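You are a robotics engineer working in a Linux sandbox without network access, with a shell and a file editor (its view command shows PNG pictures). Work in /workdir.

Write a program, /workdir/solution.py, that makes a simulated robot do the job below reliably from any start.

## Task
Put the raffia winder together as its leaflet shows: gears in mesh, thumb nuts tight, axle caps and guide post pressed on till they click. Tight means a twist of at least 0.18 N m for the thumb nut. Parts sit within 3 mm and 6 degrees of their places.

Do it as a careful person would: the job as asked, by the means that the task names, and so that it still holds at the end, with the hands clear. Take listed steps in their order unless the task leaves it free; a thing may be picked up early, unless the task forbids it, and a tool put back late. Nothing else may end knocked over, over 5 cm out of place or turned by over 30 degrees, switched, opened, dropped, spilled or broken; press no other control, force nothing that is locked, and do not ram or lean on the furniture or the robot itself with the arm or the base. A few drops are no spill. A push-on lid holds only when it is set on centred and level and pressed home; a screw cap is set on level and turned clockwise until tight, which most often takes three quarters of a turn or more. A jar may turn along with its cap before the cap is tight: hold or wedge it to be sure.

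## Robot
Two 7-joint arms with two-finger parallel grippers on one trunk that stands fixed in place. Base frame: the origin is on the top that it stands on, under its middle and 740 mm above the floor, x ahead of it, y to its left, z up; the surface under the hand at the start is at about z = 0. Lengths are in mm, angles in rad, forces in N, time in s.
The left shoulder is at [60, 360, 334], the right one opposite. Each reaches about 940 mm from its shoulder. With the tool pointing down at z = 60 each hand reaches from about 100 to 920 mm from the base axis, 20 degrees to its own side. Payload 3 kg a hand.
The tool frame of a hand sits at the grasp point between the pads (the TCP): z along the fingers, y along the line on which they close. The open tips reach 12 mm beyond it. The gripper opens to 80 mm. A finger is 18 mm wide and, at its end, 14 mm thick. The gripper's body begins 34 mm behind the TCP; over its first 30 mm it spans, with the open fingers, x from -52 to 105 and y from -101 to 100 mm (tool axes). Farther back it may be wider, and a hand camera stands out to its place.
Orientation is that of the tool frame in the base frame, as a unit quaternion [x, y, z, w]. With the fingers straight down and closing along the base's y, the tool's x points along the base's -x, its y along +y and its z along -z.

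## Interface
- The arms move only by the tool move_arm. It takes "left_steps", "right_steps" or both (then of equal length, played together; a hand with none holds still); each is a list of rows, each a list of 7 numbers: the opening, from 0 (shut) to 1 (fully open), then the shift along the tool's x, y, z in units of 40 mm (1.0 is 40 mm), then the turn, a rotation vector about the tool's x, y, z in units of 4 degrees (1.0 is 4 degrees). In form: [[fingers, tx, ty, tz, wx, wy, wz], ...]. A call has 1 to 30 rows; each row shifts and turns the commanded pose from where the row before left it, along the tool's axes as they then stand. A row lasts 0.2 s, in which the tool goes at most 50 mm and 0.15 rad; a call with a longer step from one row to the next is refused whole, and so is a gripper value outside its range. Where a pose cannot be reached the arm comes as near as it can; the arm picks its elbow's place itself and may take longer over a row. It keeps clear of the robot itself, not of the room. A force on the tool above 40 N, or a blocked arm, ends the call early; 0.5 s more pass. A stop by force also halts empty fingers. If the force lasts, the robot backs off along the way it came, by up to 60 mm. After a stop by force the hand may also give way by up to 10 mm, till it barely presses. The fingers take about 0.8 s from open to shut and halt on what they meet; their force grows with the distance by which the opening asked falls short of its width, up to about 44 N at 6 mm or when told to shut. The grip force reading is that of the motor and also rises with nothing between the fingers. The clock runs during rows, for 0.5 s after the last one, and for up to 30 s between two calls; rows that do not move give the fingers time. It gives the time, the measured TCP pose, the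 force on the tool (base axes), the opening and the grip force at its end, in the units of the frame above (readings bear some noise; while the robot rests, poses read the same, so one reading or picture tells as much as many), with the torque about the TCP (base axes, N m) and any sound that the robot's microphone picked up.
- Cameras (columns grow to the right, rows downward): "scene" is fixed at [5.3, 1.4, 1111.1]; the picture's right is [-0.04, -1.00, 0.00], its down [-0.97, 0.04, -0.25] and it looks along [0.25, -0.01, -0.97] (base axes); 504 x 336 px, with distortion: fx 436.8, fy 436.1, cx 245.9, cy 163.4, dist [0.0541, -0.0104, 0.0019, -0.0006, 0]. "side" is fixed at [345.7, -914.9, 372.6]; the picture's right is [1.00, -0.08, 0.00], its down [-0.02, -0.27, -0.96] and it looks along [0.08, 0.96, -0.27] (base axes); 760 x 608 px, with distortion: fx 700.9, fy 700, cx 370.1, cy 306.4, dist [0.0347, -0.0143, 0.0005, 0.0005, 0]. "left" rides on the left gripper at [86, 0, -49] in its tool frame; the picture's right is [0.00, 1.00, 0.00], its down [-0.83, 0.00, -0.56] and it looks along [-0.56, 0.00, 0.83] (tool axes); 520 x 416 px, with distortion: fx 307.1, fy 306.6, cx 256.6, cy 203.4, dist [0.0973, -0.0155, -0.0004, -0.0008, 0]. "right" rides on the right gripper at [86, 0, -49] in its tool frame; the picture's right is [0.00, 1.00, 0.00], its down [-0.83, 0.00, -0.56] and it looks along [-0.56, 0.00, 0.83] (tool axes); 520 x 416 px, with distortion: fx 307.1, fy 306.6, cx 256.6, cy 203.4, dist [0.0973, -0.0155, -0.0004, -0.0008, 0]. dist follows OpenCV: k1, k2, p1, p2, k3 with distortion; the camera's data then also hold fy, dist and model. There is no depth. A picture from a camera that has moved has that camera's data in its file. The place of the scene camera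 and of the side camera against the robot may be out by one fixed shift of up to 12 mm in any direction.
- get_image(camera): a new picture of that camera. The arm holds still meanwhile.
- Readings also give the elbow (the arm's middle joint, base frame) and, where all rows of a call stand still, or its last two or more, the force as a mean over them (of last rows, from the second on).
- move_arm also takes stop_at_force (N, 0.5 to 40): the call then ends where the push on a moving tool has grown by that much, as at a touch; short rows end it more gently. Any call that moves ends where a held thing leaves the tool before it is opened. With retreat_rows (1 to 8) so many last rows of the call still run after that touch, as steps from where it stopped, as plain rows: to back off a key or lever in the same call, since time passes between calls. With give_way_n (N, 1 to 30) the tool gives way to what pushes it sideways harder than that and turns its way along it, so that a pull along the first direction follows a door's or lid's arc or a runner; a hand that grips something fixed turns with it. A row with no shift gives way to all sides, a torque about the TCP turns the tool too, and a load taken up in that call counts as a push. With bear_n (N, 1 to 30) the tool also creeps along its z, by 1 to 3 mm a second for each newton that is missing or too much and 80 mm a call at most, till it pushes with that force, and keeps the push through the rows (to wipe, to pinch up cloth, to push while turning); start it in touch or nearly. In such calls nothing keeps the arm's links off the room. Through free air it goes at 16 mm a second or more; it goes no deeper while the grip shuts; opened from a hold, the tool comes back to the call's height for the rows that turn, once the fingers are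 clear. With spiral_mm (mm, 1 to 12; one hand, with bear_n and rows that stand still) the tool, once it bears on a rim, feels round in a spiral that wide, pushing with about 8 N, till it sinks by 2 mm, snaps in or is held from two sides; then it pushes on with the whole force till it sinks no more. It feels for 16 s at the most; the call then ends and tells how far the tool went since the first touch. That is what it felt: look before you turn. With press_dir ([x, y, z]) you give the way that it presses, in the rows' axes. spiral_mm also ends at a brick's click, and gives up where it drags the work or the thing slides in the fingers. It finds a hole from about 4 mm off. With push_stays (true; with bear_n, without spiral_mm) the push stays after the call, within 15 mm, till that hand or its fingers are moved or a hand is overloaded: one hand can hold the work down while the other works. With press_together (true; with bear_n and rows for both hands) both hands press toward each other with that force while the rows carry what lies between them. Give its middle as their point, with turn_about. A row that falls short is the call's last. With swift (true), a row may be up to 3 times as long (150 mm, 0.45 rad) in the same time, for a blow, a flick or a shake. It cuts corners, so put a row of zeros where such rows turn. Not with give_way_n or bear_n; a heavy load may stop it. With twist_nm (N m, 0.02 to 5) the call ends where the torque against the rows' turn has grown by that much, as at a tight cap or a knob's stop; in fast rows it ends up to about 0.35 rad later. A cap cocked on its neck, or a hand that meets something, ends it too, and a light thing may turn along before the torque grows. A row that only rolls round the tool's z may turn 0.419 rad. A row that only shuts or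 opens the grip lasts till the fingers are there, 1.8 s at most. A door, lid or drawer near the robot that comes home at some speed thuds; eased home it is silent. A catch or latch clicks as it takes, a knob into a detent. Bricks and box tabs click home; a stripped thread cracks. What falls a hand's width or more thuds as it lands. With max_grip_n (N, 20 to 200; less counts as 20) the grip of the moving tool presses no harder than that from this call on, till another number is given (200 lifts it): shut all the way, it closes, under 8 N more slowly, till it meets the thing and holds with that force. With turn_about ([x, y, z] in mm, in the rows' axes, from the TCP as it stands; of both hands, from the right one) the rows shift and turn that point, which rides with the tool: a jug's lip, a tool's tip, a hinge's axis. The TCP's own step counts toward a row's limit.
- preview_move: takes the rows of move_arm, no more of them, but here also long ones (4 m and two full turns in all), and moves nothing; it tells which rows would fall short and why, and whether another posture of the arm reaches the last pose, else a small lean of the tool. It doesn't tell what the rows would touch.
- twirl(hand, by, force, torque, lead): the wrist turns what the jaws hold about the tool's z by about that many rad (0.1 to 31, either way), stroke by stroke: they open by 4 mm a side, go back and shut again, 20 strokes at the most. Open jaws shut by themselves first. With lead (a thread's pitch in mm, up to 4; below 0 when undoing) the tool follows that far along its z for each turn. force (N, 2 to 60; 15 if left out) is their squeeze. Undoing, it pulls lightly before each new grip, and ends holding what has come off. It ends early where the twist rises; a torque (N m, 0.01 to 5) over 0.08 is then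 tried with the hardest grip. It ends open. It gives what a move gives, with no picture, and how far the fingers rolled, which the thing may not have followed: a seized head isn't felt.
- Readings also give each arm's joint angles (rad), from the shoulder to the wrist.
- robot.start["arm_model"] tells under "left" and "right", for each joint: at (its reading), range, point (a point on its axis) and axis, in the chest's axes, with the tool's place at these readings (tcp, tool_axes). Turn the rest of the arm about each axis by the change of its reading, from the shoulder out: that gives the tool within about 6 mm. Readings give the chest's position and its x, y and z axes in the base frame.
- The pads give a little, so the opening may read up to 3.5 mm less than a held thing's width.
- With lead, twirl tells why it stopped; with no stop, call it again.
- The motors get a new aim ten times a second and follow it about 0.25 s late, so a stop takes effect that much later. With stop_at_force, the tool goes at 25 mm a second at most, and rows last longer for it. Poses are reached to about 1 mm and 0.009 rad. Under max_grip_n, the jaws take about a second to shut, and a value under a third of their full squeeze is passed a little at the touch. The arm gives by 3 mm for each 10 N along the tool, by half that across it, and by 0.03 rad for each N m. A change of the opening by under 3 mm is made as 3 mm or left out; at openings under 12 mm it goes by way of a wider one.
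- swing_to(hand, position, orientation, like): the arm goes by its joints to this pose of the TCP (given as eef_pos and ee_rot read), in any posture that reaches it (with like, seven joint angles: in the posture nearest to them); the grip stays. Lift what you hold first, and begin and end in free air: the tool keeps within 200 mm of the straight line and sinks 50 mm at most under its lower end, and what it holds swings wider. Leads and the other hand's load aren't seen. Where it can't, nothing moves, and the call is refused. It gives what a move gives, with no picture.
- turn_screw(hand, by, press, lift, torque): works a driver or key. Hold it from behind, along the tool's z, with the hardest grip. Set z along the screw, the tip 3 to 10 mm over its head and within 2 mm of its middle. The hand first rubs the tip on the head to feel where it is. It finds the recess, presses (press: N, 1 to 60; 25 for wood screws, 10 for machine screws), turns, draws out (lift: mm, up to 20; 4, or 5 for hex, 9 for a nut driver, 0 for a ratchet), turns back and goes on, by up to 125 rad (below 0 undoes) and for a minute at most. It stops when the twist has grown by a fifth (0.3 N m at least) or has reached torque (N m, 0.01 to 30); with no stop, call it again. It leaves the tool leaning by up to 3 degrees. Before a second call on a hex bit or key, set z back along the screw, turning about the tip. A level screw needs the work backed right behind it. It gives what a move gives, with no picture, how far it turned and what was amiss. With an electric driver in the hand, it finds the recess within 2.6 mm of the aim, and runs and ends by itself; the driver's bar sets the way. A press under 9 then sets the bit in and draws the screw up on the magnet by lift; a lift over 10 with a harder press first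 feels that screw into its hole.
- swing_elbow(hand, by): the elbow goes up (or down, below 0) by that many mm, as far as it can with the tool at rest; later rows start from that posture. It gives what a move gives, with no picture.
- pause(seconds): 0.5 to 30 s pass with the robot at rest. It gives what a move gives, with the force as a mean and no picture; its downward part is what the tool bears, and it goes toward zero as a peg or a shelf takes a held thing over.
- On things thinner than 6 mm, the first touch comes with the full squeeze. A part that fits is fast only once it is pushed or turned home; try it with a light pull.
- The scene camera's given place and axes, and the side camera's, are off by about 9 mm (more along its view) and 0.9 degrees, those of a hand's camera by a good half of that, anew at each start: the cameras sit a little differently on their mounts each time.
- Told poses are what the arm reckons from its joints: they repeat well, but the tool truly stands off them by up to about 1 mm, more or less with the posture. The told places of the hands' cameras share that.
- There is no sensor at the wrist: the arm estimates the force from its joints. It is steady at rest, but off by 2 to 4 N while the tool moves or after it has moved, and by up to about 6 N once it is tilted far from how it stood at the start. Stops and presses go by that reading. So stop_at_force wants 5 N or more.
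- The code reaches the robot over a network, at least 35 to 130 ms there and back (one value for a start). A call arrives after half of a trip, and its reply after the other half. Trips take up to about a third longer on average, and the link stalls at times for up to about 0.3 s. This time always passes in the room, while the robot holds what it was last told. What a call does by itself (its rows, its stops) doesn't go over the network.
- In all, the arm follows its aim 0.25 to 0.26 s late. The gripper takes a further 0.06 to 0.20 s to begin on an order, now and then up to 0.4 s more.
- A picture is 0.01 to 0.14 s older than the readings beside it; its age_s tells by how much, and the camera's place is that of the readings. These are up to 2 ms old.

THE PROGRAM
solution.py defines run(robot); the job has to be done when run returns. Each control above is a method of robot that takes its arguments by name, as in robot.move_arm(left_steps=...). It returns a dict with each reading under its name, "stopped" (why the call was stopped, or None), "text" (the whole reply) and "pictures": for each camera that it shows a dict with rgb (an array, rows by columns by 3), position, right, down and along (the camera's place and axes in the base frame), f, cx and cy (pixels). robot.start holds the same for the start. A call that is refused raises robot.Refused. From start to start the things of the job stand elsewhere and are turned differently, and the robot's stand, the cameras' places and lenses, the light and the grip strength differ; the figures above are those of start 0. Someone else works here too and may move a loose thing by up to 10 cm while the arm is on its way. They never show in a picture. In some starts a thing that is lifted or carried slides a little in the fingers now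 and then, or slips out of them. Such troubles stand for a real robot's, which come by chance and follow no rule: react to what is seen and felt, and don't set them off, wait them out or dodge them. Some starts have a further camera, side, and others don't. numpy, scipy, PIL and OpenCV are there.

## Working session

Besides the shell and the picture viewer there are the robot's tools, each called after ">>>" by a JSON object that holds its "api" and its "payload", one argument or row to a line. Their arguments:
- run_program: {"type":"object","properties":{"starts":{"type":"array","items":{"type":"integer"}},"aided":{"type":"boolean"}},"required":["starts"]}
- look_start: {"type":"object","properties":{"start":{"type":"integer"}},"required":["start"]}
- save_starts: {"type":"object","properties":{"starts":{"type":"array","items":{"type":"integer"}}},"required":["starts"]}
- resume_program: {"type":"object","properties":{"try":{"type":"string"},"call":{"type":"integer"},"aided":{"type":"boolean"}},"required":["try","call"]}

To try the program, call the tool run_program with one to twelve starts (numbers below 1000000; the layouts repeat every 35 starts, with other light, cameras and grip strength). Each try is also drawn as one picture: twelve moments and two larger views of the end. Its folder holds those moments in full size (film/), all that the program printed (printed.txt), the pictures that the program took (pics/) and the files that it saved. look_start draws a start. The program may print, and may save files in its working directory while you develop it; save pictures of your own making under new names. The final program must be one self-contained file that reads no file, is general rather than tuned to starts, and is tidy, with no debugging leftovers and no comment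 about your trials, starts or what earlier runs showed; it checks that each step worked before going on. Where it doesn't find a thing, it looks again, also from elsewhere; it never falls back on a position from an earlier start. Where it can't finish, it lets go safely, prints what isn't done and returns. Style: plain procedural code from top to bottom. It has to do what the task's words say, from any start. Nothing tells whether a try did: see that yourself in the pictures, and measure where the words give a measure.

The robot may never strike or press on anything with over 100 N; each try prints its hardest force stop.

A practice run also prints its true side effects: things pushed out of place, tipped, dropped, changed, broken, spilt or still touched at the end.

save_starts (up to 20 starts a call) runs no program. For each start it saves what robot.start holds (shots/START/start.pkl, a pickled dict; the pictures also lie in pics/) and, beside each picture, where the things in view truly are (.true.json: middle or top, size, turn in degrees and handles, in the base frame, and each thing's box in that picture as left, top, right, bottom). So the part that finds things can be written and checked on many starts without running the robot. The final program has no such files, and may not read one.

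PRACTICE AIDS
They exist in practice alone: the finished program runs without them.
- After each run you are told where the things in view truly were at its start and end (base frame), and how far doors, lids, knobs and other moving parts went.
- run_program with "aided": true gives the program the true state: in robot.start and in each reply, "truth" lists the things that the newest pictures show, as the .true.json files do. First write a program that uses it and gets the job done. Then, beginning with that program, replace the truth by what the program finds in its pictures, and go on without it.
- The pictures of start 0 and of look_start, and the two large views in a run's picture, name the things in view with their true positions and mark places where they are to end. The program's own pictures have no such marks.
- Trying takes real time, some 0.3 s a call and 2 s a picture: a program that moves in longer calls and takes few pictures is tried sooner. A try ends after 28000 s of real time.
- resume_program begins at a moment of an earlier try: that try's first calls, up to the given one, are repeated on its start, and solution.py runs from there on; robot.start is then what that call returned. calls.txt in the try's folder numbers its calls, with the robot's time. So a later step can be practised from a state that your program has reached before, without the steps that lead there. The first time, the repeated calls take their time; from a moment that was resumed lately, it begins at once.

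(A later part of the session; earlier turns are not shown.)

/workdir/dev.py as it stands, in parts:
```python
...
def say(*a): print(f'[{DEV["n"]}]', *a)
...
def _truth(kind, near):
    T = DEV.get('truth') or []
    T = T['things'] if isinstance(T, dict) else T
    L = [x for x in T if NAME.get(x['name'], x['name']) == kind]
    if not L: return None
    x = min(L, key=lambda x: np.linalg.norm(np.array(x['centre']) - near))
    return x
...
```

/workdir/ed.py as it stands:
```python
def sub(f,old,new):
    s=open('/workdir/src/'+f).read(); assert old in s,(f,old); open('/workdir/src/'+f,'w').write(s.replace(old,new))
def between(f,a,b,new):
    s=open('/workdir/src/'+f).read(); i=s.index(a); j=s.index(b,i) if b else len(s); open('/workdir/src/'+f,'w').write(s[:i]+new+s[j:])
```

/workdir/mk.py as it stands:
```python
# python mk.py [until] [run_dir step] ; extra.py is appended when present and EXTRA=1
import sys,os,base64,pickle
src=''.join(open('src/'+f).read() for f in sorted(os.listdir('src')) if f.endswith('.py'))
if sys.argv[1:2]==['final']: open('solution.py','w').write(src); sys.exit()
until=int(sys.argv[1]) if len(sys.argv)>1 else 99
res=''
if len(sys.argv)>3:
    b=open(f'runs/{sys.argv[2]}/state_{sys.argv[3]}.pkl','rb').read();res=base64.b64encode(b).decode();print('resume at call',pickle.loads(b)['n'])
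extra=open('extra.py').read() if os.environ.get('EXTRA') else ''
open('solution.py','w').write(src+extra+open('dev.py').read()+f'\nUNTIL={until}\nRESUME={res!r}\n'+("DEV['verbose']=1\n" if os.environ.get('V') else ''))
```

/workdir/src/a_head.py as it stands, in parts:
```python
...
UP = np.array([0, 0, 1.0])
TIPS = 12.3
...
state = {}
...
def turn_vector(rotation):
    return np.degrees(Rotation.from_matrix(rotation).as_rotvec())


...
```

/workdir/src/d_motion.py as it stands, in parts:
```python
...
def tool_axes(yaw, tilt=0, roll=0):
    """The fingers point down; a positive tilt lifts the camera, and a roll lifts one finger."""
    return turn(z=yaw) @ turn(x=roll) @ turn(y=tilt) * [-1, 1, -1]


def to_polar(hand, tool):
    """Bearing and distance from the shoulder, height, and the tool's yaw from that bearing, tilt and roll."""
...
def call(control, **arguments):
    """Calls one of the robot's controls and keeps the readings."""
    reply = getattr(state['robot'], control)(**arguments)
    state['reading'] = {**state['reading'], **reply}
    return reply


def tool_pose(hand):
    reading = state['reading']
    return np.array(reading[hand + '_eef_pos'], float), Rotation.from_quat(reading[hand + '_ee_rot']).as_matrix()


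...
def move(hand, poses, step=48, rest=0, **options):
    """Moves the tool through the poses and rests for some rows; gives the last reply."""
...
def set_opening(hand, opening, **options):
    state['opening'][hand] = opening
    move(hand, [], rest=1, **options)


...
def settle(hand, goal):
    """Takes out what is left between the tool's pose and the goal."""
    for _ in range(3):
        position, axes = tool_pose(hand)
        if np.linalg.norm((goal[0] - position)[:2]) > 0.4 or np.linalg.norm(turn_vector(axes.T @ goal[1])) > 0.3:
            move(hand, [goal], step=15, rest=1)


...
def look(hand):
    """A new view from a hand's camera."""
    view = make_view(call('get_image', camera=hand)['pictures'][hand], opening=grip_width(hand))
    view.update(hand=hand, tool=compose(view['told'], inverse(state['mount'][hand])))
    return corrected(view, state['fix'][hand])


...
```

```bash
cd /workdir; cut -c1-230 runs/022_start0/printed.txt | sed 's/the force on the tool changed by as much as was asked.*comma[a-z]*/FORCE/; s/move_ //'
```

```text
[318] ===== 9 nut t 551.5
[320]   r [ 394.5 -233.6   77.1] F [-1.  -1.1 -1.4] Mz 0.31 w 37.2 |  | 
[322]   r [ 392.5 -236.9   15.9] F [ 0.4 -1.6  0.4] Mz 0.14 w 37.2 |  | 
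[323]   r [ 392.6 -236.9   16.1] F [ 0.5 -1.4  0.6] Mz 0.06 w 24.7 |  | 
[324]   r [ 392.3 -235.9   76.7] F [-0.4 -2.2 -2.5] Mz 0.01 w 24.7 |  | 
[324] pick nut [ 392.6 -236.3   -0.1] r357 y-6 t0 ro0 score 0.74 True w 24.7 err [-0.4 -0.3 -0.3] tilt 0
[326]   r [385.  -93.9  93. ] F [-0.9 -0.5 -0.8] Mz 0.19 w 24.7 |  | 
[327] grip 0.42 moved [-0.2 -0.1 -0.3] [-0.  0.  0.] err [-0.3 -0.7 -0.3] tilt 0
[327] over r420 y20 t-0 ro0 seat [384.5 -93.7  58.5] shift [-0.2 -0.2  0.5]
[328]   r [384.3 -94.1  83.5] F [ 0.4 -0.8 -1.3] Mz 0.2 w 24.7 |  | 
[329]   r [384.7 -94.   73.8] F [ 0.  -3.   2.3] Mz 0.26 w 24.5 |  | 
[329] lowered to 57.8 off [0.4 0. ]
[330]   r [385.3 -93.3  67.5] F [ 2.7 -2.3 -0.7] Mz 0.08 w 25.3 |  | 
[331]   r [385.3 -93.6  69.3] F [ 4.2 -0.7 -1.3] Mz 0.12 w 25.3 |  | 
[332]   r [385.3 -93.6  69.2] F [ 8.  -1.3 -2.5] Mz -0.02 w 24.8 |  | 
[333]   r [386.7 -93.1  69.4] F [12.5  0.5 -1.7] Mz 0.06 w 24.8 |  | 
[334]   r [385.8 -93.5  69.8] F [15.8  1.3 -2.3] Mz 0.14 w 24.8 |  | 
[335]   r [384.3 -93.7  68.4] F [15.1 -0.8 -0.8] Mz 0.1 w 24.8 |  | 
[336]   r [383.5 -94.   69. ] F [13.8  1.8 -1.8] Mz 0.04 w 24.8 |  | 
[337]   r [385.6 -93.3  68.7] F [15.1 -2.2 -0.8] Mz 0.14 w 24.8 |  | 
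[338]   r [383.8 -93.9  69. ] F [14.3  1.4 -1.8] Mz 0.13 w 24.8 |  | 
[339]   r [384.5 -93.6  68.3] F [13.4  0.2 -0.8] Mz 0.15 w 24.8 |  | 
[340]   r [384.8 -93.6  68.8] F [15.1  1.9 -1.1] Mz 0.02 w 24.8 |  | 
[341]   r [384.4 -93.7  69. ] F [13.2  0.9 -1.5] Mz 0.11 w 24.8 |  | 
[342]   r [384.1 -93.7  68.8] F [13.3  0.1 -2.2] Mz 0.17 w 24.8 |  | 
[343]   r [382.7 -94.1  68.9] F [10.8  2.6  0.6] Mz 0.08 w 24.8 |  | 
[344]   r [385.  -93.4  68.7] F [ 9.1  0.1 -0.7] Mz 0.18 w 25.3 |  | 
[345]   r [383.  -94.1  68.5] F [ 5.6 -0.2  0.3] Mz -0.02 w 24.8 |  | 
[346]   r [385.5 -93.5  68.2] F [ 6.7 -1.   0.2] Mz 0.15 w 24.8 |  | 
[347]   r [385.4 -93.6  68.8] F [ 8.6  0.1 -1.6] Mz 0.12 w 24.8 |  | 
[348]   r [384.6 -93.5  69.6] F [10.2  0.2 -0.6] Mz 0.11 w 25.3 |  | 
[349]   r [385.1 -93.6  68.7] F [12.5  2.  -0.6] Mz 0.08 w 24.7 |  | 
[350] nut {'name': 'thumb nut', 'centre': [385.0, -93.0, 61.0], 'size': [26.0, 26.0, 14.0], 'yaw': 26.0, 'tilt': 0, 'foot_top_z': [54.0, 68.0]} 659.8 21.5
[351]   r [385.  -93.5  69.2] F [15.8  3.  -0.6] Mz 0.12 w 24.8 |  | 
[352] nut {'name': 'thumb nut', 'centre': [385.0, -93.0, 61.0], 'size': [26.0, 26.0, 14.0], 'yaw': -32.0, 'tilt': 0, 'foot_top_z': [54.0, 68.0]} 664.4 17.8
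[353]   r [383.4 -93.8  69. ] F [ 7.5 -0.2  1.8] Mz 0.02 w 24.8 |  | 
[354] nut {'name': 'thumb nut', 'centre': [385.0, -93.0, 61.0], 'size': [26.0, 26.0, 14.0], 'yaw': -63.0, 'tilt': 0, 'foot_top_z': [54.0, 68.0]} 668.9 18.6
[355]   r [385.  -93.5  68.4] F [12.8  2.2  0.8] Mz 0.17 w 24.8 |  | 
[356] nut {'name': 'thumb nut', 'centre': [385.0, -93.0, 61.0], 'size': [26.0, 26.0, 14.0], 'yaw': -123.0, 'tilt': 0, 'foot_top_z': [54.0, 68.0]} 673.5 17.0
[357]   r [384.7 -93.6  68.6] F [14.1  4.  -0.4] Mz 0.08 w 24.8 |  | 
[358] nut {'name': 'thumb nut', 'centre': [385.0, -93.0, 61.0], 'size': [26.0, 26.0, 14.0], 'yaw': 178.0, 'tilt': 0, 'foot_top_z': [54.0, 68.0]} 678.1 16.9
[359]   r [385.2 -93.4  69.1] F [13.9  1.2 -0.3] Mz 0.17 w 24.8 |  | 
[360] nut {'name': 'thumb nut', 'centre': [385.0, -93.0, 61.0], 'size': [26.0, 26.0, 14.0], 'yaw': 117.0, 'tilt': 0, 'foot_top_z': [54.0, 68.0]} 682.7 17.8
[361]   r [384.7 -93.5  69. ] F [14.3  3.6 -0.2] Mz 0.06 w 24.8 |  | 
[362] nut {'name': 'thumb nut', 'centre': [385.0, -93.0, 61.0], 'size': [26.0, 26.0, 14.0], 'yaw': 88.0, 'tilt': 0, 'foot_top_z': [54.0, 68.0]} 687.3 17.0
[363]   r [384.3 -93.7  68.6] F [14.5  2.4 -0.2] Mz 0.02 w 24.8 |  | 
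[364] nut {'name': 'thumb nut', 'centre': [385.0, -93.0, 60.0], 'size': [26.0, 26.0, 14.0], 'yaw': 28.0, 'tilt': 0, 'foot_top_z': [53.0, 67.0]} 691.9 17.4
[365]   r [384.4 -93.7  68.5] F [12.   3.5 -1.4] Mz 0.05 w 24.8 |  | 
[366] nut {'name': 'thumb nut', 'centre': [385.0, -93.0, 60.0], 'size': [26.0, 26.0, 14.0], 'yaw': -2.0, 'tilt': 0, 'foot_top_z': [53.0, 67.0]} 696.5 16.8
[367]   r [384.2 -93.7  68.8] F [12.   3.6 -1. ] Mz 0.08 w 24.8 |  | 
[368] nut {'name': 'thumb nut', 'centre': [385.0, -93.0, 60.0], 'size': [26.0, 26.0, 14.0], 'yaw': -63.0, 'tilt': 0, 'foot_top_z': [53.0, 67.0]} 701.0 16.4
[369]   r [384.1 -93.7  68.8] F [13.3  0.8 -0.3] Mz -0.14 w 24.8 |  | 
[370] nut {'name': 'thumb nut', 'centre': [385.0, -93.0, 60.0], 'size': [26.0, 26.0, 14.0], 'yaw': -123.0, 'tilt': 0, 'foot_top_z': [53.0, 67.0]} 705.6 17.2
[371]   r [384.1 -93.7  68.8] F [ 0.6 -1.9 -0.3] Mz -0.06 w 33.8 |  | 
[372]   r [380.1 -95.5 112.5] F [ 0.2 -0.5 -0.1] Mz -0.06 w 33.8 |  | 
[373] confirm True [-0.4  0.1 -4.2] yaw -3.0 -3.0 score 0 err [-0.9 -0.6  1.1] tilt 0
[373] ===== 10 nut t 708.6
[375]   r [244.7  79.1  75.8] F [-1.1 -1.1 -0.5] Mz 0.18 w 37.7 |  | 
[377]   r [244.2  77.3  17.1] F [ 0.2  0.4 -0.6] Mz 0.24 w 37.7 |  | 
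[378]   r [244.1  77.2  17. ] F [ 0.3  0.2 -0.6] Mz 0.25 w 24.5 |  | 
[379]   r [243.3  76.6  76.8] F [ 1.5 -1.3 -1.3] Mz -0.07 w 24.5 |  | 
[379] pick nut [243.9  77.4  -0.1] r477 y-52 t0 ro0 score 0.74 True w 24.5 err [-0.1 -0.6 -0.3] tilt 0
[381]   r [385.6 116.9  94.4] F [-0.2 -1.1 -0.1] Mz 0.03 w 24.5 |  | 
[382] grip -0.07 moved [-0.  -0.1 -0.1] [-0.  0. -0.] err [ 0.8 -1.2 -1. ] tilt 0
[382] over r577 y34 t-0 ro-0 seat [385.3 116.5  58.2] shift [ 0.4 -0.   0.2]
[383]   r [384.9 116.6  84.2] F [ 0.2 -1.9 -1.2] Mz 0.21 w 24.5 |  | 
[384]   r [385.2 116.5  75. ] F [ 0.5 -2.5  0.5] Mz 0.35 w 24.5 | row 4 (right hand): FORCE | 
[384] lowered to 58.0 off [ 0.  -0.2]
[385]   r [385.8 116.6  67.7] F [ 2.9  0.1 -0.6] Mz 0.15 w 25.2 |  | 
[386]   r [385.7 116.7  69.3] F [ 3.3 -0.2 -0.3] Mz 0.16 w 24.8 |  | 
[387]   r [386. 117.  69.] F [5.5 2.9 0.1] Mz 0.15 w 24.8 |  | 
[388]   r [385.1 116.5  68.5] F [4.7 2.3 1.1] Mz 0.06 w 24.8 |  | 
[389]   r [385.1 116.5  68.4] F [ 1.6  1.4 -0.2] Mz 0.14 w 24.8 |  | 
[390]   r [384.9 116.3  68.3] F [ 1.3  1.  -0.8] Mz -0.17 w 24.8 |  | 
[391]   r [385.  116.3  68.3] F [ 2.7 -0.5 -1. ] Mz 0.0 w 24.8 |  | 
[392]   r [385.4 116.7  68.3] F [2.8 1.6 1.4] Mz 0.02 w 25.2 |  | 
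[393]   r [385.  116.4  68.9] F [ 0.7 -0.8  0.1] Mz -0.01 w 25.3 |  | 
[394]   r [385.2 116.3  67.7] F [ 0.6  0.4 -1. ] Mz 0.13 w 25.3 |  | 
[395]   r [385.8 116.7  69.7] F [0.2 3.2 0.1] Mz 0.13 w 25.2 |  | 
[396]   r [385.8 116.8  68.5] F [4.3 2.3 0.2] Mz 0.18 w 24.8 |  | 
[397]   r [385.2 116.7  69.4] F [ 2.9  2.3 -0.6] Mz 0.05 w 24.7 |  | 
[398]   r [385.2 116.5  68.5] F [1.6 2.8 1.2] Mz 0.05 w 24.7 |  | 
[399]   r [385.1 116.3  67.3] F [1.7 3.  0. ] Mz 0.15 w 25.2 |  | 
[400]   r [385.4 116.8  68.9] F [5.1 2.4 0.2] Mz 0.01 w 25.3 |  | 
[401]   r [385.1 116.5  68.4] F [ 2.7  1.7 -1. ] Mz 0.11 w 25.3 |  | 
[402]   r [384.7 115.8  68.8] F [ 0.5  2.4 -1.1] Mz 0.06 w 25.2 |  | 
[403]   r [385.  116.1  68.7] F [-0.3 -1.4  1.9] Mz 0.0 w 24.8 |  | 
[404]   r [385.  116.1  66.6] F [-3.5  0.3 -1.5] Mz 0.08 w 25.2 |  | 
[405]   r [384.9 116.3  68.2] F [-2.9 -4.2 -1.5] Mz 0.24 w 25.3 |  | 
[406]   r [384.8 116.2  68.6] F [-1.5 -3.4 -0.4] Mz 0.07 w 25.2 |  | 
[407]   r [386.3 117.4  68.4] F [-1.9 -0.6 -2.2] Mz 0.13 w 24.8 |  | 
[408]   r [385.6 116.8  70.2] F [ 1.7 -0.4  0.5] Mz -0.04 w 24.8 |  | 
[409]   r [384.4 115.9  67.2] F [-2.   0.2 -0.3] Mz -0.09 w 24.8 |  | 
[410]   r [386.2 117.1  68.8] F [-0.7 -1.8  0.7] Mz -0.13 w 24.8 |  | 
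[411]   r [385.  116.1  68.7] F [-1.  -1.2 -0.8] Mz -0.06 w 24.8 |  | 
[412]   r [385.4 116.5  68.5] F [-2.3 -1.2 -0.8] Mz -0.06 w 24.8 |  | 
[413]   r [385.3 116.5  68.6] F [-0.3 -1.2 -1.3] Mz -0.06 w 25.0 |  | 
[414]   r [385.1 116.1  68.4] F [-2.2 -1.5 -0.9] Mz 0.11 w 24.8 |  | 
[415]   r [385.9 116.1  69.2] F [-0.2 -2.  -1.3] Mz 0.02 w 33.8 |  | 
[416]   r [385.9 116.3 114.2] F [-0.1 -0.6 -0.9] Mz -0.01 w 33.8 |  | 
[417] confirm True [-0.1  0.1  3. ] yaw 27.1 27.1 score 0 err [ 0.2 -0.4  9. ] tilt 0
[417] ===== 11 reel t 861.2
[419]   r [ 318.2 -674.4  330.4] F [-0.1 -1.7 -1.8] Mz -0.05 w 33.8 |  | 
[420]   r [ 288.6 -687.3  330.5] F [ 0.9 -2.3 -0.8] Mz 0.08 w 33.8 |  | 
[422]   l [488.5 344.2 116.6] F [ 0.7 -1.4  1.2] Mz -0.03 w 40.0 |  | 
[424]   l [488.  344.5  57.8] F [ 1.6 -1.   1.9] Mz 0.19 w 40.0 |  | 
[425]   l [488.1 344.5  57.8] F [ 1.6 -0.9  1.9] Mz 0.19 w 26.5 |  | 
[426]   l [487.4 344.6 117.6] F [ 0.4 -1.8  0. ] Mz -0.19 w 26.5 |  | 
[426] pick reel [488.2 344.5   0.9] l428 y-43 t0 ro0 score 0.75 True w 26.5 err [0.2 0.5 0.2] tilt 0
[428]   l [385.4  65.  208.4] F [ 0.3 -1.8 -1. ] Mz 0.05 w 26.5 |  | 
[429] grip 0.53 moved [-0.1  0.3 -0.1] [ 0.  0. -0.] err [0.3 1.2 0.6] tilt 0
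[429] over l439 y-3 t0 ro-0 seat [384.9  63.9  52.7] shift [0.  1.4 0. ]
[430]   l [384.4  63.2 187. ] F [ 0.9 -1.3  1.8] Mz 0.1 w 26.5 |  | 
[431]   l [385.6  64.2 186.8] F [-0.1 -1.2  1. ] Mz 0.08 w 26.5 |  | 
[432]   l [384.3  64.1 186.7] F [ 0.7 -1.4  0. ] Mz 0.11 w 26.5 |  | 
[433]   l [384.5  64.1 186.5] F [ 0.2 -1.   1.1] Mz 0.09 w 26.5 |  | 
[434]   l [384.8  63.5 111.6] F [1.8 1.2 3.1] Mz 0.03 w 26.5 |  | 
[434] lowered to 54.8 off [-0.2 -0.3]
[435]   l [384.8  63.5 111.5] F [1.6 1.3 3.3] Mz 0.03 w 36.6 |  | 
[436]   l [383.8  63.9 167.6] F [ 0.5 -0.8 -0.5] Mz 0.15 w 36.6 |  | 
[437] confirm True [-0.3  0.1  2.5] yaw -0.1 -0.1 score 0 err [-0.4  1.   0.5] tilt 0
[437] ===== 12 wheel t 898.0
[439]   l [253.  -91.6  73.6] F [ 1.9 -1.9  0.7] Mz 0.02 w 79.7 |  | 
[441]   l [252.5 -91.2  15.4] F [ 1.  -1.7  1.4] Mz 0.03 w 79.7 |  | 
[442]   l [252.5 -91.1  15.3] F [ 0.7 -1.4  1.9] Mz 0.03 w 70.6 |  | 
[443]   l [252.8 -91.   74.3] F [ 0.5 -0.5  0.7] Mz 0.16 w 70.6 |  | 
[443] pick wheel [252.8 -90.6   0. ] l492 y-68 t0 ro0 score 0.83 True w 70.6 err [ 0.8  1.4 -1. ] tilt 0 yawerr 0.7
[445]   l [385.5 -27.6 112.8] F [ 0.5 -0.5  2.3] Mz 0.17 w 70.6 |  | 
[446] grip 0.56 moved [-0.1 -0.3 -0.2] [-0.   0.  -1.9] err [-0.2  1.7 -1.2] tilt 0 yawerr 1.8
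[446] over l506 y10 t-0 ro0 seat [385.6 -29.   52.7] shift [0.7 1.5 0. ]
[447]   l [385.5 -28.8 101.8] F [ 1.7 -1.   1.1] Mz 0.05 w 70.6 |  | 
[448]   l [386.5 -29.2 101.4] F [ 1.8 -1.   1. ] Mz 0.1 w 70.6 |  | 
[449]   l [385.9 -29.6 102.6] F [ 1.7 -1.5  0.8] Mz 0.05 w 70.6 |  | 
[450]   l [386.3 -28.1 102.3] F [ 1.7 -2.6  0.8] Mz 0.0 w 70.6 |  | 
[451]   l [386.1 -29.3  68.9] F [-0.9  0.9  9.9] Mz -0.02 w 70.6 |  | 
[451] lowered to 53.9 off [ 0.1 -0.3]
[452]   l [386.  -29.3  68.9] F [ 1.4 -1.1  2.2] Mz -0.12 w 75.7 |  | 
[453]   l [385.8 -28.9 117.5] F [ 0.8 -0.8  0.2] Mz -0.02 w 75.7 |  | 
[454] confirm True [0.7 0.  1.6] yaw -92.3 -90.3 score 0 err [ 0.2  1.  -0.7] tilt 0 yawerr 0.7
[454] ===== 13 core t 925.6
[456]   l [ 91.7 194.6 109.2] F [-1.8 -1.5  2.1] Mz -0.2 w 47.6 |  | 
[458]   l [ 85.3 217.1  53.9] F [ 0.8 -0.6  0.7] Mz 0.09 w 47.6 |  | 
[459]   l [ 85.2 217.1  53.9] F [ 0.8 -0.5  0.7] Mz 0.09 w 34.0 |  | 
[460]   l [ 91.7 196.  109. ] F [ 0.3 -2.4 -0.3] Mz -0.08 w 34.0 |  | 
[460] pick core [ 85.  220.4   0.3] l145 y5 t45 ro0 score 0.78 True w 34.0 err [0.  0.4 0. ] tilt 0
[462]   l [221.6  15.8  83.3] F [ 0.9 -0.9  0.5] Mz -0.16 w 34.0 |  | 
[463] grip 0.54 moved [-0.1 -0.1 -0.1] [0. 0. 0.] err [-0.6  1.3 -0.1] tilt 0
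[464]   l [221.9  17.6  53.6] F [ 2.  -2.1  2. ] Mz -0.01 w 34.0 | row 8 (left hand): FORCE | 
[465]   l [220.8  17.5  53.7] F [ 2.6 -2.2  1.1] Mz -0.02 w 44.0 |  | 
[466]   l [221.6  17.7  98.7] F [ 0.5 -1.9 -0.8] Mz -0.19 w 44.0 |  | 
[466] set down [220.3  20.3  -0. ]
[468]   l [219.9  20.2 110. ] F [ 1.9 -3.   0. ] Mz 0.05 w 47.9 |  | 
[470]   l [221.3  20.5  50.7] F [ 0.9 -0.4  2.4] Mz 0.11 w 47.9 |  | 
[471]   l [221.3  20.5  50.6] F [ 1.4 -0.4  2.4] Mz 0.09 w 34.2 |  | 
[472]   l [220.6  21.  111.1] F [ 0.5 -0.3  1.2] Mz -0.03 w 33.8 |  | 
[472] pick core [221.   20.8   0.1] l376 y35 t0 ro0 score 1 True w 33.8 err [ 1.   0.8 -0.2] tilt 0
[474]   l [385.   64.3 202.5] F [ 0.  -0.7  2.3] Mz 0.13 w 33.8 |  | 
[475] grip 0.44 moved [-0.1 -0.1 -0.1] [-0.  0.  0.] err [-0.   1.5 -0.5] tilt 0
[475] over l439 y-32 t0 ro0 seat [384.7  63.9  57.4] shift [-0.2  1.4  0.1]
[476]   l [384.9  64.1 160.4] F [ 1.3 -1.5  2.6] Mz 0.07 w 33.8 |  | 
[477]   l [385.   62.9 160.6] F [ 1.3 -1.3  2.2] Mz 0.04 w 33.8 |  | 
[478]   l [384.9  64.2 160.5] F [ 1.9 -2.   1.9] Mz 0.07 w 33.8 |  | 
[479]   l [385.1  63.  160.2] F [ 2.  -1.   1.3] Mz 0.05 w 33.8 |  | 
[480]   l [384.5  63.6 109.5] F [ 0.3 -1.   1.1] Mz 0.0 w 34.2 |  | 
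[480] lowered to 59.0 off [-0.4  0.3]
[481]   l [384.5  63.7 109.5] F [ 0.4 -0.9  1.2] Mz -0.01 w 44.4 |  | 
[482]   l [384.2  63.1 168. ] F [ 1.2 -0.7 -0.7] Mz -0.11 w 44.4 |  | 
[483] confirm True [ 0.5 -0.1  1.3] yaw -29.6 -29.6 score 0 err [ 0.2 -0.2 -0.6] tilt 0
[483] ===== 14 flange t 976.5
[485]   l [290.2 687.3 329.6] F [ 0.8 -0.8  0.4] Mz -0.01 w 44.4 |  | 
[487]   r [217.9 163.  262.6] F [0.  0.1 0.4] Mz 0.22 w 33.8 |  | 
[488]   r [216.9 163.1  80.4] F [ 1.1 -1.1 -0.6] Mz 0.04 w 33.8 |  | 
[490]   r [217.  162.5  20.8] F [ 0.3 -1.6 -0.5] Mz 0.3 w 33.8 |  | 
[491]   r [217.  162.5  20.8] F [ 0.4 -1.4 -0.3] Mz 0.29 w 19.7 |  | 
[492]   r [216.9 162.8  80. ] F [-0.3 -1.4  0.2] Mz -0.09 w 19.7 |  | 
[492] pick flange [216.4 162.6   0.6] r546 y32 t0 ro0 score 0.75 True w 19.7 err [ 0.4 -0.4 -0.4] tilt 0
[494]   r [384.2  63.4 172.4] F [ 0.1 -2.   0.2] Mz 0.03 w 19.7 |  | 
[495] grip 0.66 moved [-0.1  0.1 -0.2] [ 0.  0. -0.] err [ 0.2 -0.4  0.1] tilt 0
[495] over r533 y7 t-0 ro-1 seat [384.9  62.6 105.4] shift [-0.   0.1  0.1]
[496]   r [384.8  62.  161.8] F [-0.1 -1.2 -0.1] Mz 0.15 w 19.7 |  | 
[497]   r [385.2  62.4 127.7] F [-0.6 -4.   7.2] Mz 0.06 w 19.7 |  | 
[497] lowered to 107.7 off [0.5 0.1]
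[498]   r [385.2  62.4 127.6] F [-0.3 -2.7  0.2] Mz 0.04 w 29.8 |  | 
[499]   r [384.9  61.9 169. ] F [ 0.1 -1.  -1.1] Mz -0.05 w 29.8 |  | 
[500] confirm True [0.5 0.1 2.1] yaw -45.1 -45.1 score 0 err [ 0.4 -0.3  0.5] tilt 0
[500] ===== 15 cap t 1010.5
[502]   r [ 438.4 -234.    76.4] F [ 1.  -2.3 -0.5] Mz 0.13 w 29.8 |  | 
[504]   r [ 436.8 -233.6   16.7] F [-0.9 -0.6 -1.6] Mz 0.17 w 29.8 |  | 
[505]   r [ 436.6 -233.4   16.7] F [-0.6 -1.7 -0.3] Mz 0.17 w 16.8 |  | 
[506]   r [ 435.9 -234.    76.2] F [-0.5 -0.1 -1.8] Mz -0.01 w 16.8 |  | 
[506] pick cap [ 436.8 -233.7   -0.8] r398 y42 t0 ro0 score 0.86 True w 16.8 
[508]   r [385.5  63.2 170.8] F [ 1.2 -2.3  2. ] Mz 0.24 w 16.8 |  | 
[509] grip 0.19 moved [0.  0.1 0. ] [ 0. -0. -0.] 
[509] over r534 y8 t-0 ro0 seat [384.8  62.6 130.1] shift [-0.1  0.1  0.1]
[510]   r [385.3  61.6 159. ] F [-0.3 -0.5  0.4] Mz 0.14 w 16.8 |  | 
[511]   r [384.4  63.2 159.2] F [-0.4 -1.2 -0.9] Mz 0.05 w 16.8 |  | 
[512]   r [385.4  62.3 160. ] F [-0.1 -0.1 -0.8] Mz 0.14 w 16.8 |  | 
[513]   r [385.3  62.5 159.8] F [-0.6 -0.2 -0.6] Mz 0.15 w 16.8 |  | 
[514]   r [385.2  63.  145.9] F [-0.4 -1.8 -0.8] Mz 0.23 w 16.8 |  | 
[514] lowered to 128.4 off [0.1 0.4]
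[515] None 128.41776092774342
[516]   r [386.   63.3 143.6] F [-4.1 -7.8 23.1] Mz 0.17 w 16.8 |  | 
[517] None 126.11632244383922
[518]   r [385.4  62.9 142.6] F [-0.7 -2.  -0.8] Mz 0.24 w 26.9 |  | heard: snap
[519]   r [384.8  62.7 177.8] F [ 0.6 -0.2 -0.7] Mz -0.02 w 26.9 |  | 
[520] confirm True [ 0.5  0.4 -4.1] yaw 0.4 0.4 score 0 
[520] ===== 16 cap t 1036.5
[522]   r [ 656.3 -211.5   78. ] F [ 1.3 -0.5  0.4] Mz 0.2 w 29.8 |  | 
[524]   r [ 659.2 -208.6   16.9] F [ 0.4 -1.5 -0.1] Mz 0.27 w 29.8 |  | 
[525]   r [ 659.1 -208.6   16.9] F [ 0.5 -1.6 -0.1] Mz 0.27 w 17.0 |  | 
[526]   r [ 658.2 -210.    76.7] F [ 0.7 -0.2  0.2] Mz 0.05 w 17.0 |  | 
[526] pick cap [ 658.1 -209.4   -0.3] r616 y76 t0 ro0 score 0.82 True w 17.0 
[528]   r [384.  -30.5 114. ] F [ 0.  -1.4  1.1] Mz 0.17 w 17.0 |  | 
[529] grip 0.23 moved [-0. -0.  0.] [-0. -0. -0.] 
[529] over r462 y45 t0 ro-0 seat [384.8 -30.6  75.1] shift [ 0.  -0.1  0.1]
[530]   r [385.2 -29.1 104.4] F [-0.3 -1.5  1.2] Mz 0.19 w 17.0 |  | 
[531]   r [385.2 -30.4 103.2] F [ 0.4 -1.   0.8] Mz 0.29 w 17.0 |  | 
[532]   r [384.1 -29.1 104.5] F [ 0.6 -1.2 -0.1] Mz 0.16 w 17.0 |  | 
[533]   r [385.  -30.3 104.3] F [ 0.1 -2.6 -0.7] Mz 0.06 w 17.0 |  | 
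[534]   r [385.1 -29.6  90.9] F [ 0.1 -1.1  0.4] Mz 0.21 w 17.0 |  | 
[534] lowered to 73.7 off [0.3 0.2]
[535] None 73.65896646586884
[536]   r [385.2 -29.1  86.9] F [-6.2 -5.2 24.9] Mz 0.22 w 17.2 |  | heard: snap
[537] None 69.65920639041497
[538]   r [385.2 -29.1  86.9] F [ 1.5 -0.7 -0.8] Mz 0.25 w 26.0 |  | 
[539]   r [384.4 -30.1 122.4] F [ 1.6 -0.3 -0.4] Mz -0.03 w 26.0 |  | 
[540] confirm True [ 0.2  0.3 -4.8] yaw -0.3 -0.3 score 0 
[540] ===== 17 spool t 1066.9
[542]   r [ 291.1 -687.1  331.2] F [ 0.1 -1.5  0.7] Mz 0.13 w 26.0 |  | 
[544]   l [205.  446.5  98.6] F [-1.1  0.1 -1.1] Mz 0.0 w 63.2 |  | 
[546]   l [183.4 431.8  45.6] F [0.1 0.8 1.1] Mz 0.01 w 63.2 |  | 
[547]   l [183.3 431.8  45.5] F [0.1 0.7 1.2] Mz 0.01 w 49.1 |  | 
[548]   l [206.4 446.5  98.2] F [-1.4 -0.6 -1. ] Mz -0.11 w 49.1 |  | 
[548] pick spool [179.6 430.6   0.3] l142 y-1 t53 ro0 score 0.78 True w 49.1 err [ 0.6 -0.4  0.3] tilt 0
[550]   l [403.3 421.3  75.2] F [ 0.7 -2.  -0.8] Mz -0.24 w 49.1 |  | 
[551] grip 0.72 moved [-0.   0.1  0. ] [ 0. -0.  0.] err [-0.3  0.   0.6] tilt 0
[552]   l [405.1 421.5  45.3] F [-0.9  0.4  0.8] Mz 0.1 w 49.1 | row 9 (left hand): FORCE | 
[553]   l [403.8 421.4  45.2] F [-0.7  0.7  0.4] Mz 0.07 w 59.2 |  | 
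[554]   l [403.9 421.5  90.4] F [-0.4 -0.1 -1.3] Mz -0.07 w 59.2 |  | 
[554] set down [401.3 420.5   0. ]
[556]   l [401.4 420.9 102.1] F [-0.6 -1.  -0.8] Mz -0.06 w 63.1 |  | 
[558]   l [399.8 420.   43.1] F [ 0.3 -0.6  1.7] Mz 0.15 w 63.1 |  | 
[559]   l [399.7 420.   43.1] F [ 0.2 -0.4  1.9] Mz 0.14 w 50.2 |  | 
[560]   l [399.  420.9 102.4] F [ 1.2  0.  -0.8] Mz 0.12 w 50.2 |  | 
[560] pick spool [399.5 420.5   0.2] l347 y-25 t0 ro0 score 1 True w 50.2 err [-0.5  0.5  0.2] tilt 0
[562]   l [385.3 214.3 135.5] F [ 1.6 -1.8  2.6] Mz 0.05 w 50.2 |  | 
[563] grip 0.38 moved [ 0.  0. -0.] [0. 0. 0.] err [ 0.3  1.5 -0.6] tilt 0
[563] over l356 y-81 t-0 ro0 seat [384.5 214.   18.2] shift [-0.5  1.4  0.2]
[564]   l [384.7 214.  125.2] F [ 1.7 -0.9 -0.2] Mz 0.14 w 50.2 |  | 
[565]   l [384.6 212.8 125. ] F [ 1.7 -0.2 -0.3] Mz 0.19 w 50.2 |  | 
[566]   l [384.7 213.9 125. ] F [ 1.8 -1.3 -0.3] Mz 0.25 w 50.2 |  | 
[567]   l [383.5 213.9 124.6] F [ 1.7 -1.3 -0.1] Mz 0.25 w 50.2 |  | 
[568]   l [384.2 213.8  61.1] F [-0.3 -1.2  5.9] Mz 0.0 w 50.2 |  | 
[568] lowered to 18.2 off [-0.2  0.3]
[569]   l [384.5 213.8  61.1] F [ 0.2 -1.3  1.2] Mz 0.0 w 59.2 |  | 
[570]   l [383.4 213.7 106. ] F [ 1.2 -2.1  0.7] Mz -0.21 w 59.2 |  | 
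[571] confirm True [ 0.2  0.3 -0.8] yaw -105.0 -105.0 score 0 err [-0.2  1.2 -0.7] tilt 0
[571] ===== 18 post t 1122.4
[573]   l [485.3 254.8 147.3] F [-0.9 -3.2  1. ] Mz -0.07 w 35.0 |  | 
[575]   l [485.6 255.7  89. ] F [ 0.6 -1.7  0.3] Mz 0.24 w 35.0 |  | 
[576]   l [485.6 255.8  89. ] F [ 0.7 -1.6  0.7] Mz 0.25 w 21.8 |  | 
[577]   l [485.3 255.5 148.2] F [ 0.9  0.  -1.2] Mz -0.04 w 21.8 |  | 
[577] pick post [485.7 255.6  -0.1] l438 y14 t0 ro0 score 1 True w 21.8 
[579]   l [385.2 164.8 120.5] F [ 0.2 -0.1  0.5] Mz 0.13 w 21.8 |  | 
[580] grip 0.4 moved [ 0.4  0.2 -3.4] [0.  0.3 0. ] 
[580] over l379 y-29 t0 ro0 seat [384.8 164.    5.3] shift [-0.1  1.5  0.3]
[581]   l [384.4 164.  101.2] F [ 0.6 -0.4  1.4] Mz 0.14 w 21.8 |  | 
[582]   l [384.3 164.  101.2] F [ 0.3 -0.4  1.5] Mz 0.12 w 21.8 |  | 
[583]   l [385.2 163.5 100.2] F [-0.1 -0.4  2.3] Mz 0.08 w 21.8 |  | 
[584]   l [385.  164.8 100.5] F [ 0.6 -2.2  0.5] Mz 0.03 w 21.8 |  | 
[585]   l [385.  164.3  90.2] F [-1.9 -1.6 -0.5] Mz -0.04 w 21.8 | row 4 (left hand): FORCE | 
[585] lowered to 4.6 off [0.1 0.3]
[586] None 4.552200645788417
[587]   l [385.3 163.2  88.9] F [-0.9 -2.8 -0.9] Mz -0.03 w 21.8 | row 8 (left hand): FORCE | heard: snap
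[588] None 3.252677128446507
[589]   l [385.1 164.3  88.6] F [-1.8 -0.1 -0.6] Mz -0.06 w 29.8 |  | 
[590]   l [384.6 164.7 133.7] F [ 1.4 -0.1 -1.5] Mz 0.02 w 29.8 |  | 
[591] confirm True [ 0.2 -0.1 -1.8] yaw -59.7 -59.7 score 0 
[591] end t 1148.8 cpu 22
```

```bash
cd /workdir; export OMP_NUM_THREADS=1 OPENBLAS_NUM_THREADS=1; python - <<'E'
from ed import *
sub('d_motion.py',"""    for _ in range(3):
        position, axes = tool_pose(hand)
        if np.linalg.norm((goal[0] - position)[:2]) > 0.4 or np.linalg.norm(turn_vector(axes.T @ goal[1])) > 0.3:""",
"""    for _ in range(2):
        position, axes = tool_pose(hand)
        if np.linalg.norm((goal[0] - position)[:2]) > 0.8 or np.linalg.norm(turn_vector(axes.T @ goal[1])) > 0.4:""")
E
cat > extra.py <<'E'

def screw(hand, seat):
    set_opening(hand,34)
    end = seat[0] + UP * (TIPS - 2), tool_axes(to_polar(hand, tool_pose(hand))[[0, 3]].sum() - 48)
    move(hand,[end])
    R=lambda o,k=0:[o/80,0,0,0,0,0,k]
    last=[None,0,0]
    def report(tag):
        t=state['reading']['t'];look(hand);x=_truth('nut',seat[0])
        d=0 if last[0] is None else (last[0]-x['yaw']+20)%360-20
        last[0]=x['yaw'];last[1]+=d
        say(tag,'turned',d,'sum',last[1],'z',x['foot_top_z'],'dt',round(t-last[2],1),'tool yaw',round(to_polar(hand, tool_pose(hand))[[0, 3]].sum(),1),'grip',state['reading'][hand+'_grasp_force'],np.array(state['reading'][hand+'_joint angles']));last[2]=state['reading']['t']
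    report('start')
    def stroke(o,c,a,b,n=4): return [R(o)]+[R(o,-6)]*n+[R(o)]*a+[R(c)]+[R(c,6)]*n+[R(c)]*b
    for v in [(34,22.5,0,0),(34,22.5,1,1),(34,22.5,2,2),(34,22.5,2,0),(34,22.5,0,2),(34,20,1,1),(34,0,1,1),(31,22.5,1,1),(34,22.5,1,1),(34,22.5,2,2),(34,22.5,2,2),(34,22.5,2,2),(34,22.5,2,2),(34,22.5,2,2),(34,22.5,2,2)]:
        if last[1]>2000: v=(34,22.5,2,2)
        if last[1]>2120: break
        call('move_arm',**{hand+'_steps':stroke(*v)*2});report(v)
    for rep in range(2):
        call('move_arm',**{hand+'_steps':[R(34)]+[R(34,-6)]*2+[R(34,-3)]+[R(34)]*2+[R(34,1.5)]*2+[R(34)]+[R(0)]+[R(0)]*2})
        for i in range(8):
            call('move_arm',**{hand+'_steps':[R(0,1.5)]+[R(0)]*2})
        report('slow')
    for tw in (0.2,0.3,0.4):
        call('move_arm',**{hand+'_steps':[R(34)]+[R(34,-6)]*2+[R(34)]*2+[R(34,1.5)]*2+[R(34)]+[R(0)]+[R(0)]*2})
        call('move_arm',**{hand+'_steps':[R(0,0.75)]*12},twist_nm=tw);report(tw)
    raise KeyboardInterrupt
E
EXTRA=1 V=1 python mk.py 99 020_start0 9
```

```text
resume at call 318
```

>>> {"api": "resume_program", "payload": {
  "try": "020_start0",
  "call": 318,
  "aided": true
}}

```text
start 0: the program ran to its end; ended at 703 s after 67 calls; force stops 0; side effects: wn nut1 is still touched; picture: runs/023_start0/film.png
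truly, at the start (base frame, mm): brass bush middle [229.0, -190.0, 5.0], turned 81.0 degrees; brass bush middle [347.0, 362.0, 5.0], turned 159.0 degrees; brass bush middle [308.0, -293.0, 5.0], turned -148.0 degrees; large gear middle [498.0, -368.0, 20.0], turned -146.0 degrees; small gear middle [231.0, -357.0, 20.0], turned -77.0 degrees; middle gear middle [374.0, -377.0, 9.0], turned 19.0 degrees; pillar middle [137.0, 217.0, 14.0], turned -54.0 degrees; pillar middle [178.0, 302.0, 14.0], turned -158.0 degrees; gear guard middle [500.0, 65.0, 15.0], turned -90.0 degrees; hand wheel middle [252.0, -92.0, 20.0], turned 174.0 degrees; reel middle [488.0, 344.0, 27.0], turned 20.0 degrees; card core middle [85.0, 220.0, 24.0], turned -173.0 degrees; top flange middle [216.0, 163.0, 9.0], turned -141.0 degrees; small raffia spool middle [179.0, 431.0, 25.0], turned -76.0 degrees; thumb nut middle [244.0, 78.0, 7.0], turned -33.0 degrees; thumb nut middle [393.0, -236.0, 7.0], turned 96.0 degrees
truly, at the end (base frame, mm): large gear middle [385.0, -30.0, 48.0], turned -90.0 degrees; small gear middle [385.0, 63.0, 48.0], turned 14.0 degrees; middle gear middle [385.0, 24.0, 37.0], turned -88.0 degrees; pillar middle [385.0, -93.0, 32.0], turned 113.0 degrees; gear guard middle [385.0, 13.0, 49.0], turned -90.0 degrees; hand wheel middle [252.0, -92.0, 20.0], turned 174.0 degrees; reel middle [488.0, 344.0, 27.0], turned 20.0 degrees; card core middle [85.0, 220.0, 24.0], turned -173.0 degrees; top flange middle [216.0, 163.0, 9.0], turned -141.0 degrees; small raffia spool middle [179.0, 431.0, 25.0], turned -76.0 degrees; thumb nut middle [244.0, 78.0, 7.0], turned -33.0 degrees; thumb nut middle [385.0, -93.0, 59.0], turned 132.0 degrees; axle cap middle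 [437.0, -234.0, 10.0], turned 137.0 degrees; axle cap middle [658.0, -209.0, 10.0], turned 1.0 degrees; guide post middle [485.0, 255.0, 51.0], turned -90.0 degrees; leaflet middle [651.0, 76.0, 133.0], turned -91.0 degrees
6] F [-1.5 -1.1  0.1] Mz 0.19 w 24.5 |  | 
[360]   move_ r [384.7 -93.7  68.6] F [-0.2 -1.2  0.7] Mz 0.26 w 24.5 |  | 
[361]   move_ r [384.8 -93.6  68.5] F [ 1.2 -2.5  0.6] Mz 0.44 w 24.5 |  | 
[362]   move_ r [384.7 -93.6  68.5] F [-0.8 -0.2 -0.8] Mz 0.31 w 24.5 |  | 
[363]   move_ r [384.6 -93.6  68.7] F [-1.  -1.2 -0.7] Mz 0.33 w 24.5 |  | 
[364]   move_ r [384.7 -93.7  68.8] F [ 0.2 -2.3 -0.4] Mz 0.53 w 24.8 |  | 
[365]   move_ r [384.8 -93.7  68.9] F [-0.2 -0.3  0.4] Mz 0.08 w 24.8 |  | 
[366] slow turned 16.0 sum 2164.0 z [52.0, 66.0] dt 14.5 tool yaw 12.5 grip 43.7 [ 0.3  0.2  0.3  2.6 -0.2  0.3  0.6]
[367]   move_ r [384.5 -94.4  70.4] F [-1.6 -5.5  2.5] Mz 0.04 w 24.5 |  | 
[368]   move_ r [385.1 -93.5  70.4] F [ 2.5 -4.   2.4] Mz 0.59 w 24.5 |  | 
[369]   move_ r [385.2 -93.3  70.3] F [ 0.5 -3.9  1.4] Mz 0.57 w 24.8 |  | 
[370]   move_ r [385.1 -93.5  70.2] F [ 2.9 -0.1  1.8] Mz 0.48 w 24.8 |  | 
[371]   move_ r [384.8 -93.7  70. ] F [ 1.3 -2.9  2.3] Mz 0.13 w 24.7 |  | 
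[372]   move_ r [384.6 -93.8  69.9] F [-0.9 -1.5  1.3] Mz 0.15 w 24.5 |  | 
[373]   move_ r [384.8 -93.8  69.7] F [ 0.  -2.8  3.9] Mz 0.39 w 24.5 |  | 
[374]   move_ r [384.6 -93.8  69.6] F [-0.7 -0.5  3.5] Mz 0.34 w 24.8 |  | 
[375]   move_ r [384.7 -93.7  69.4] F [ 0.9 -1.8  2.4] Mz 0.19 w 24.8 |  | 
[376] slow turned 2.0 sum 2166.0 z [52.0, 66.0] dt 14.2 tool yaw 12.7 grip 44.0 [ 0.4  0.2  0.3  2.6 -0.2  0.3  0.6]
[377]   move_ r [384.8 -94.1  68.7] F [ 1.8 -2.2 -0.7] Mz 0.12 w 24.8 |  | 
[378]   move_ r [384.9 -94.   68.7] F [ 0.  -1.1  1.2] Mz -0.05 w 24.8 | row 2 (right hand): the torque grew by the amount asked; the commanded pose is now t | 
[379] 0.2 turned 0.0 sum 2166.0 z [52.0, 66.0] dt 4.8 tool yaw 47.9 grip 44.0 [ 0.2  0.2  0.4  2.6 -0.3  0.3  0.1]
[380]   move_ r [385.1 -93.7  68.6] F [ 3.4 -0.8 -0.5] Mz 0.05 w 24.5 |  | 
[381]   move_ r [385.1 -93.8  68.6] F [ 0.2 -1.2 -1.2] Mz -0.19 w 24.5 | row 2 (right hand): the torque grew by the amount asked; the commanded pose is now t | 
[382] 0.3 turned 1.0 sum 2167.0 z [52.0, 66.0] dt 4.6 tool yaw 84.2 grip 44.3 [ 0.1  0.3  0.5  2.6 -0.4  0.3 -0.5]
[383]   move_ r [385.2 -93.7  68.3] F [ 2.  -0.9 -0.7] Mz -0.08 w 24.5 |  | 
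[384]   move_ r [385.  -93.3  68.3] F [ 0.5 -1.2 -0.4] Mz -0.26 w 24.5 | row 3 (right hand): the torque grew by the amount asked; the commanded pose is now t | 
[385] 0.4 turned 0.0 sum 2167.0 z [52.0, 66.0] dt 4.7 tool yaw 116.7 grip 43.4 [-0.   0.3  0.6  2.6 -0.5  0.3 -1. ]
[385] end t 702.7 cpu 3
```

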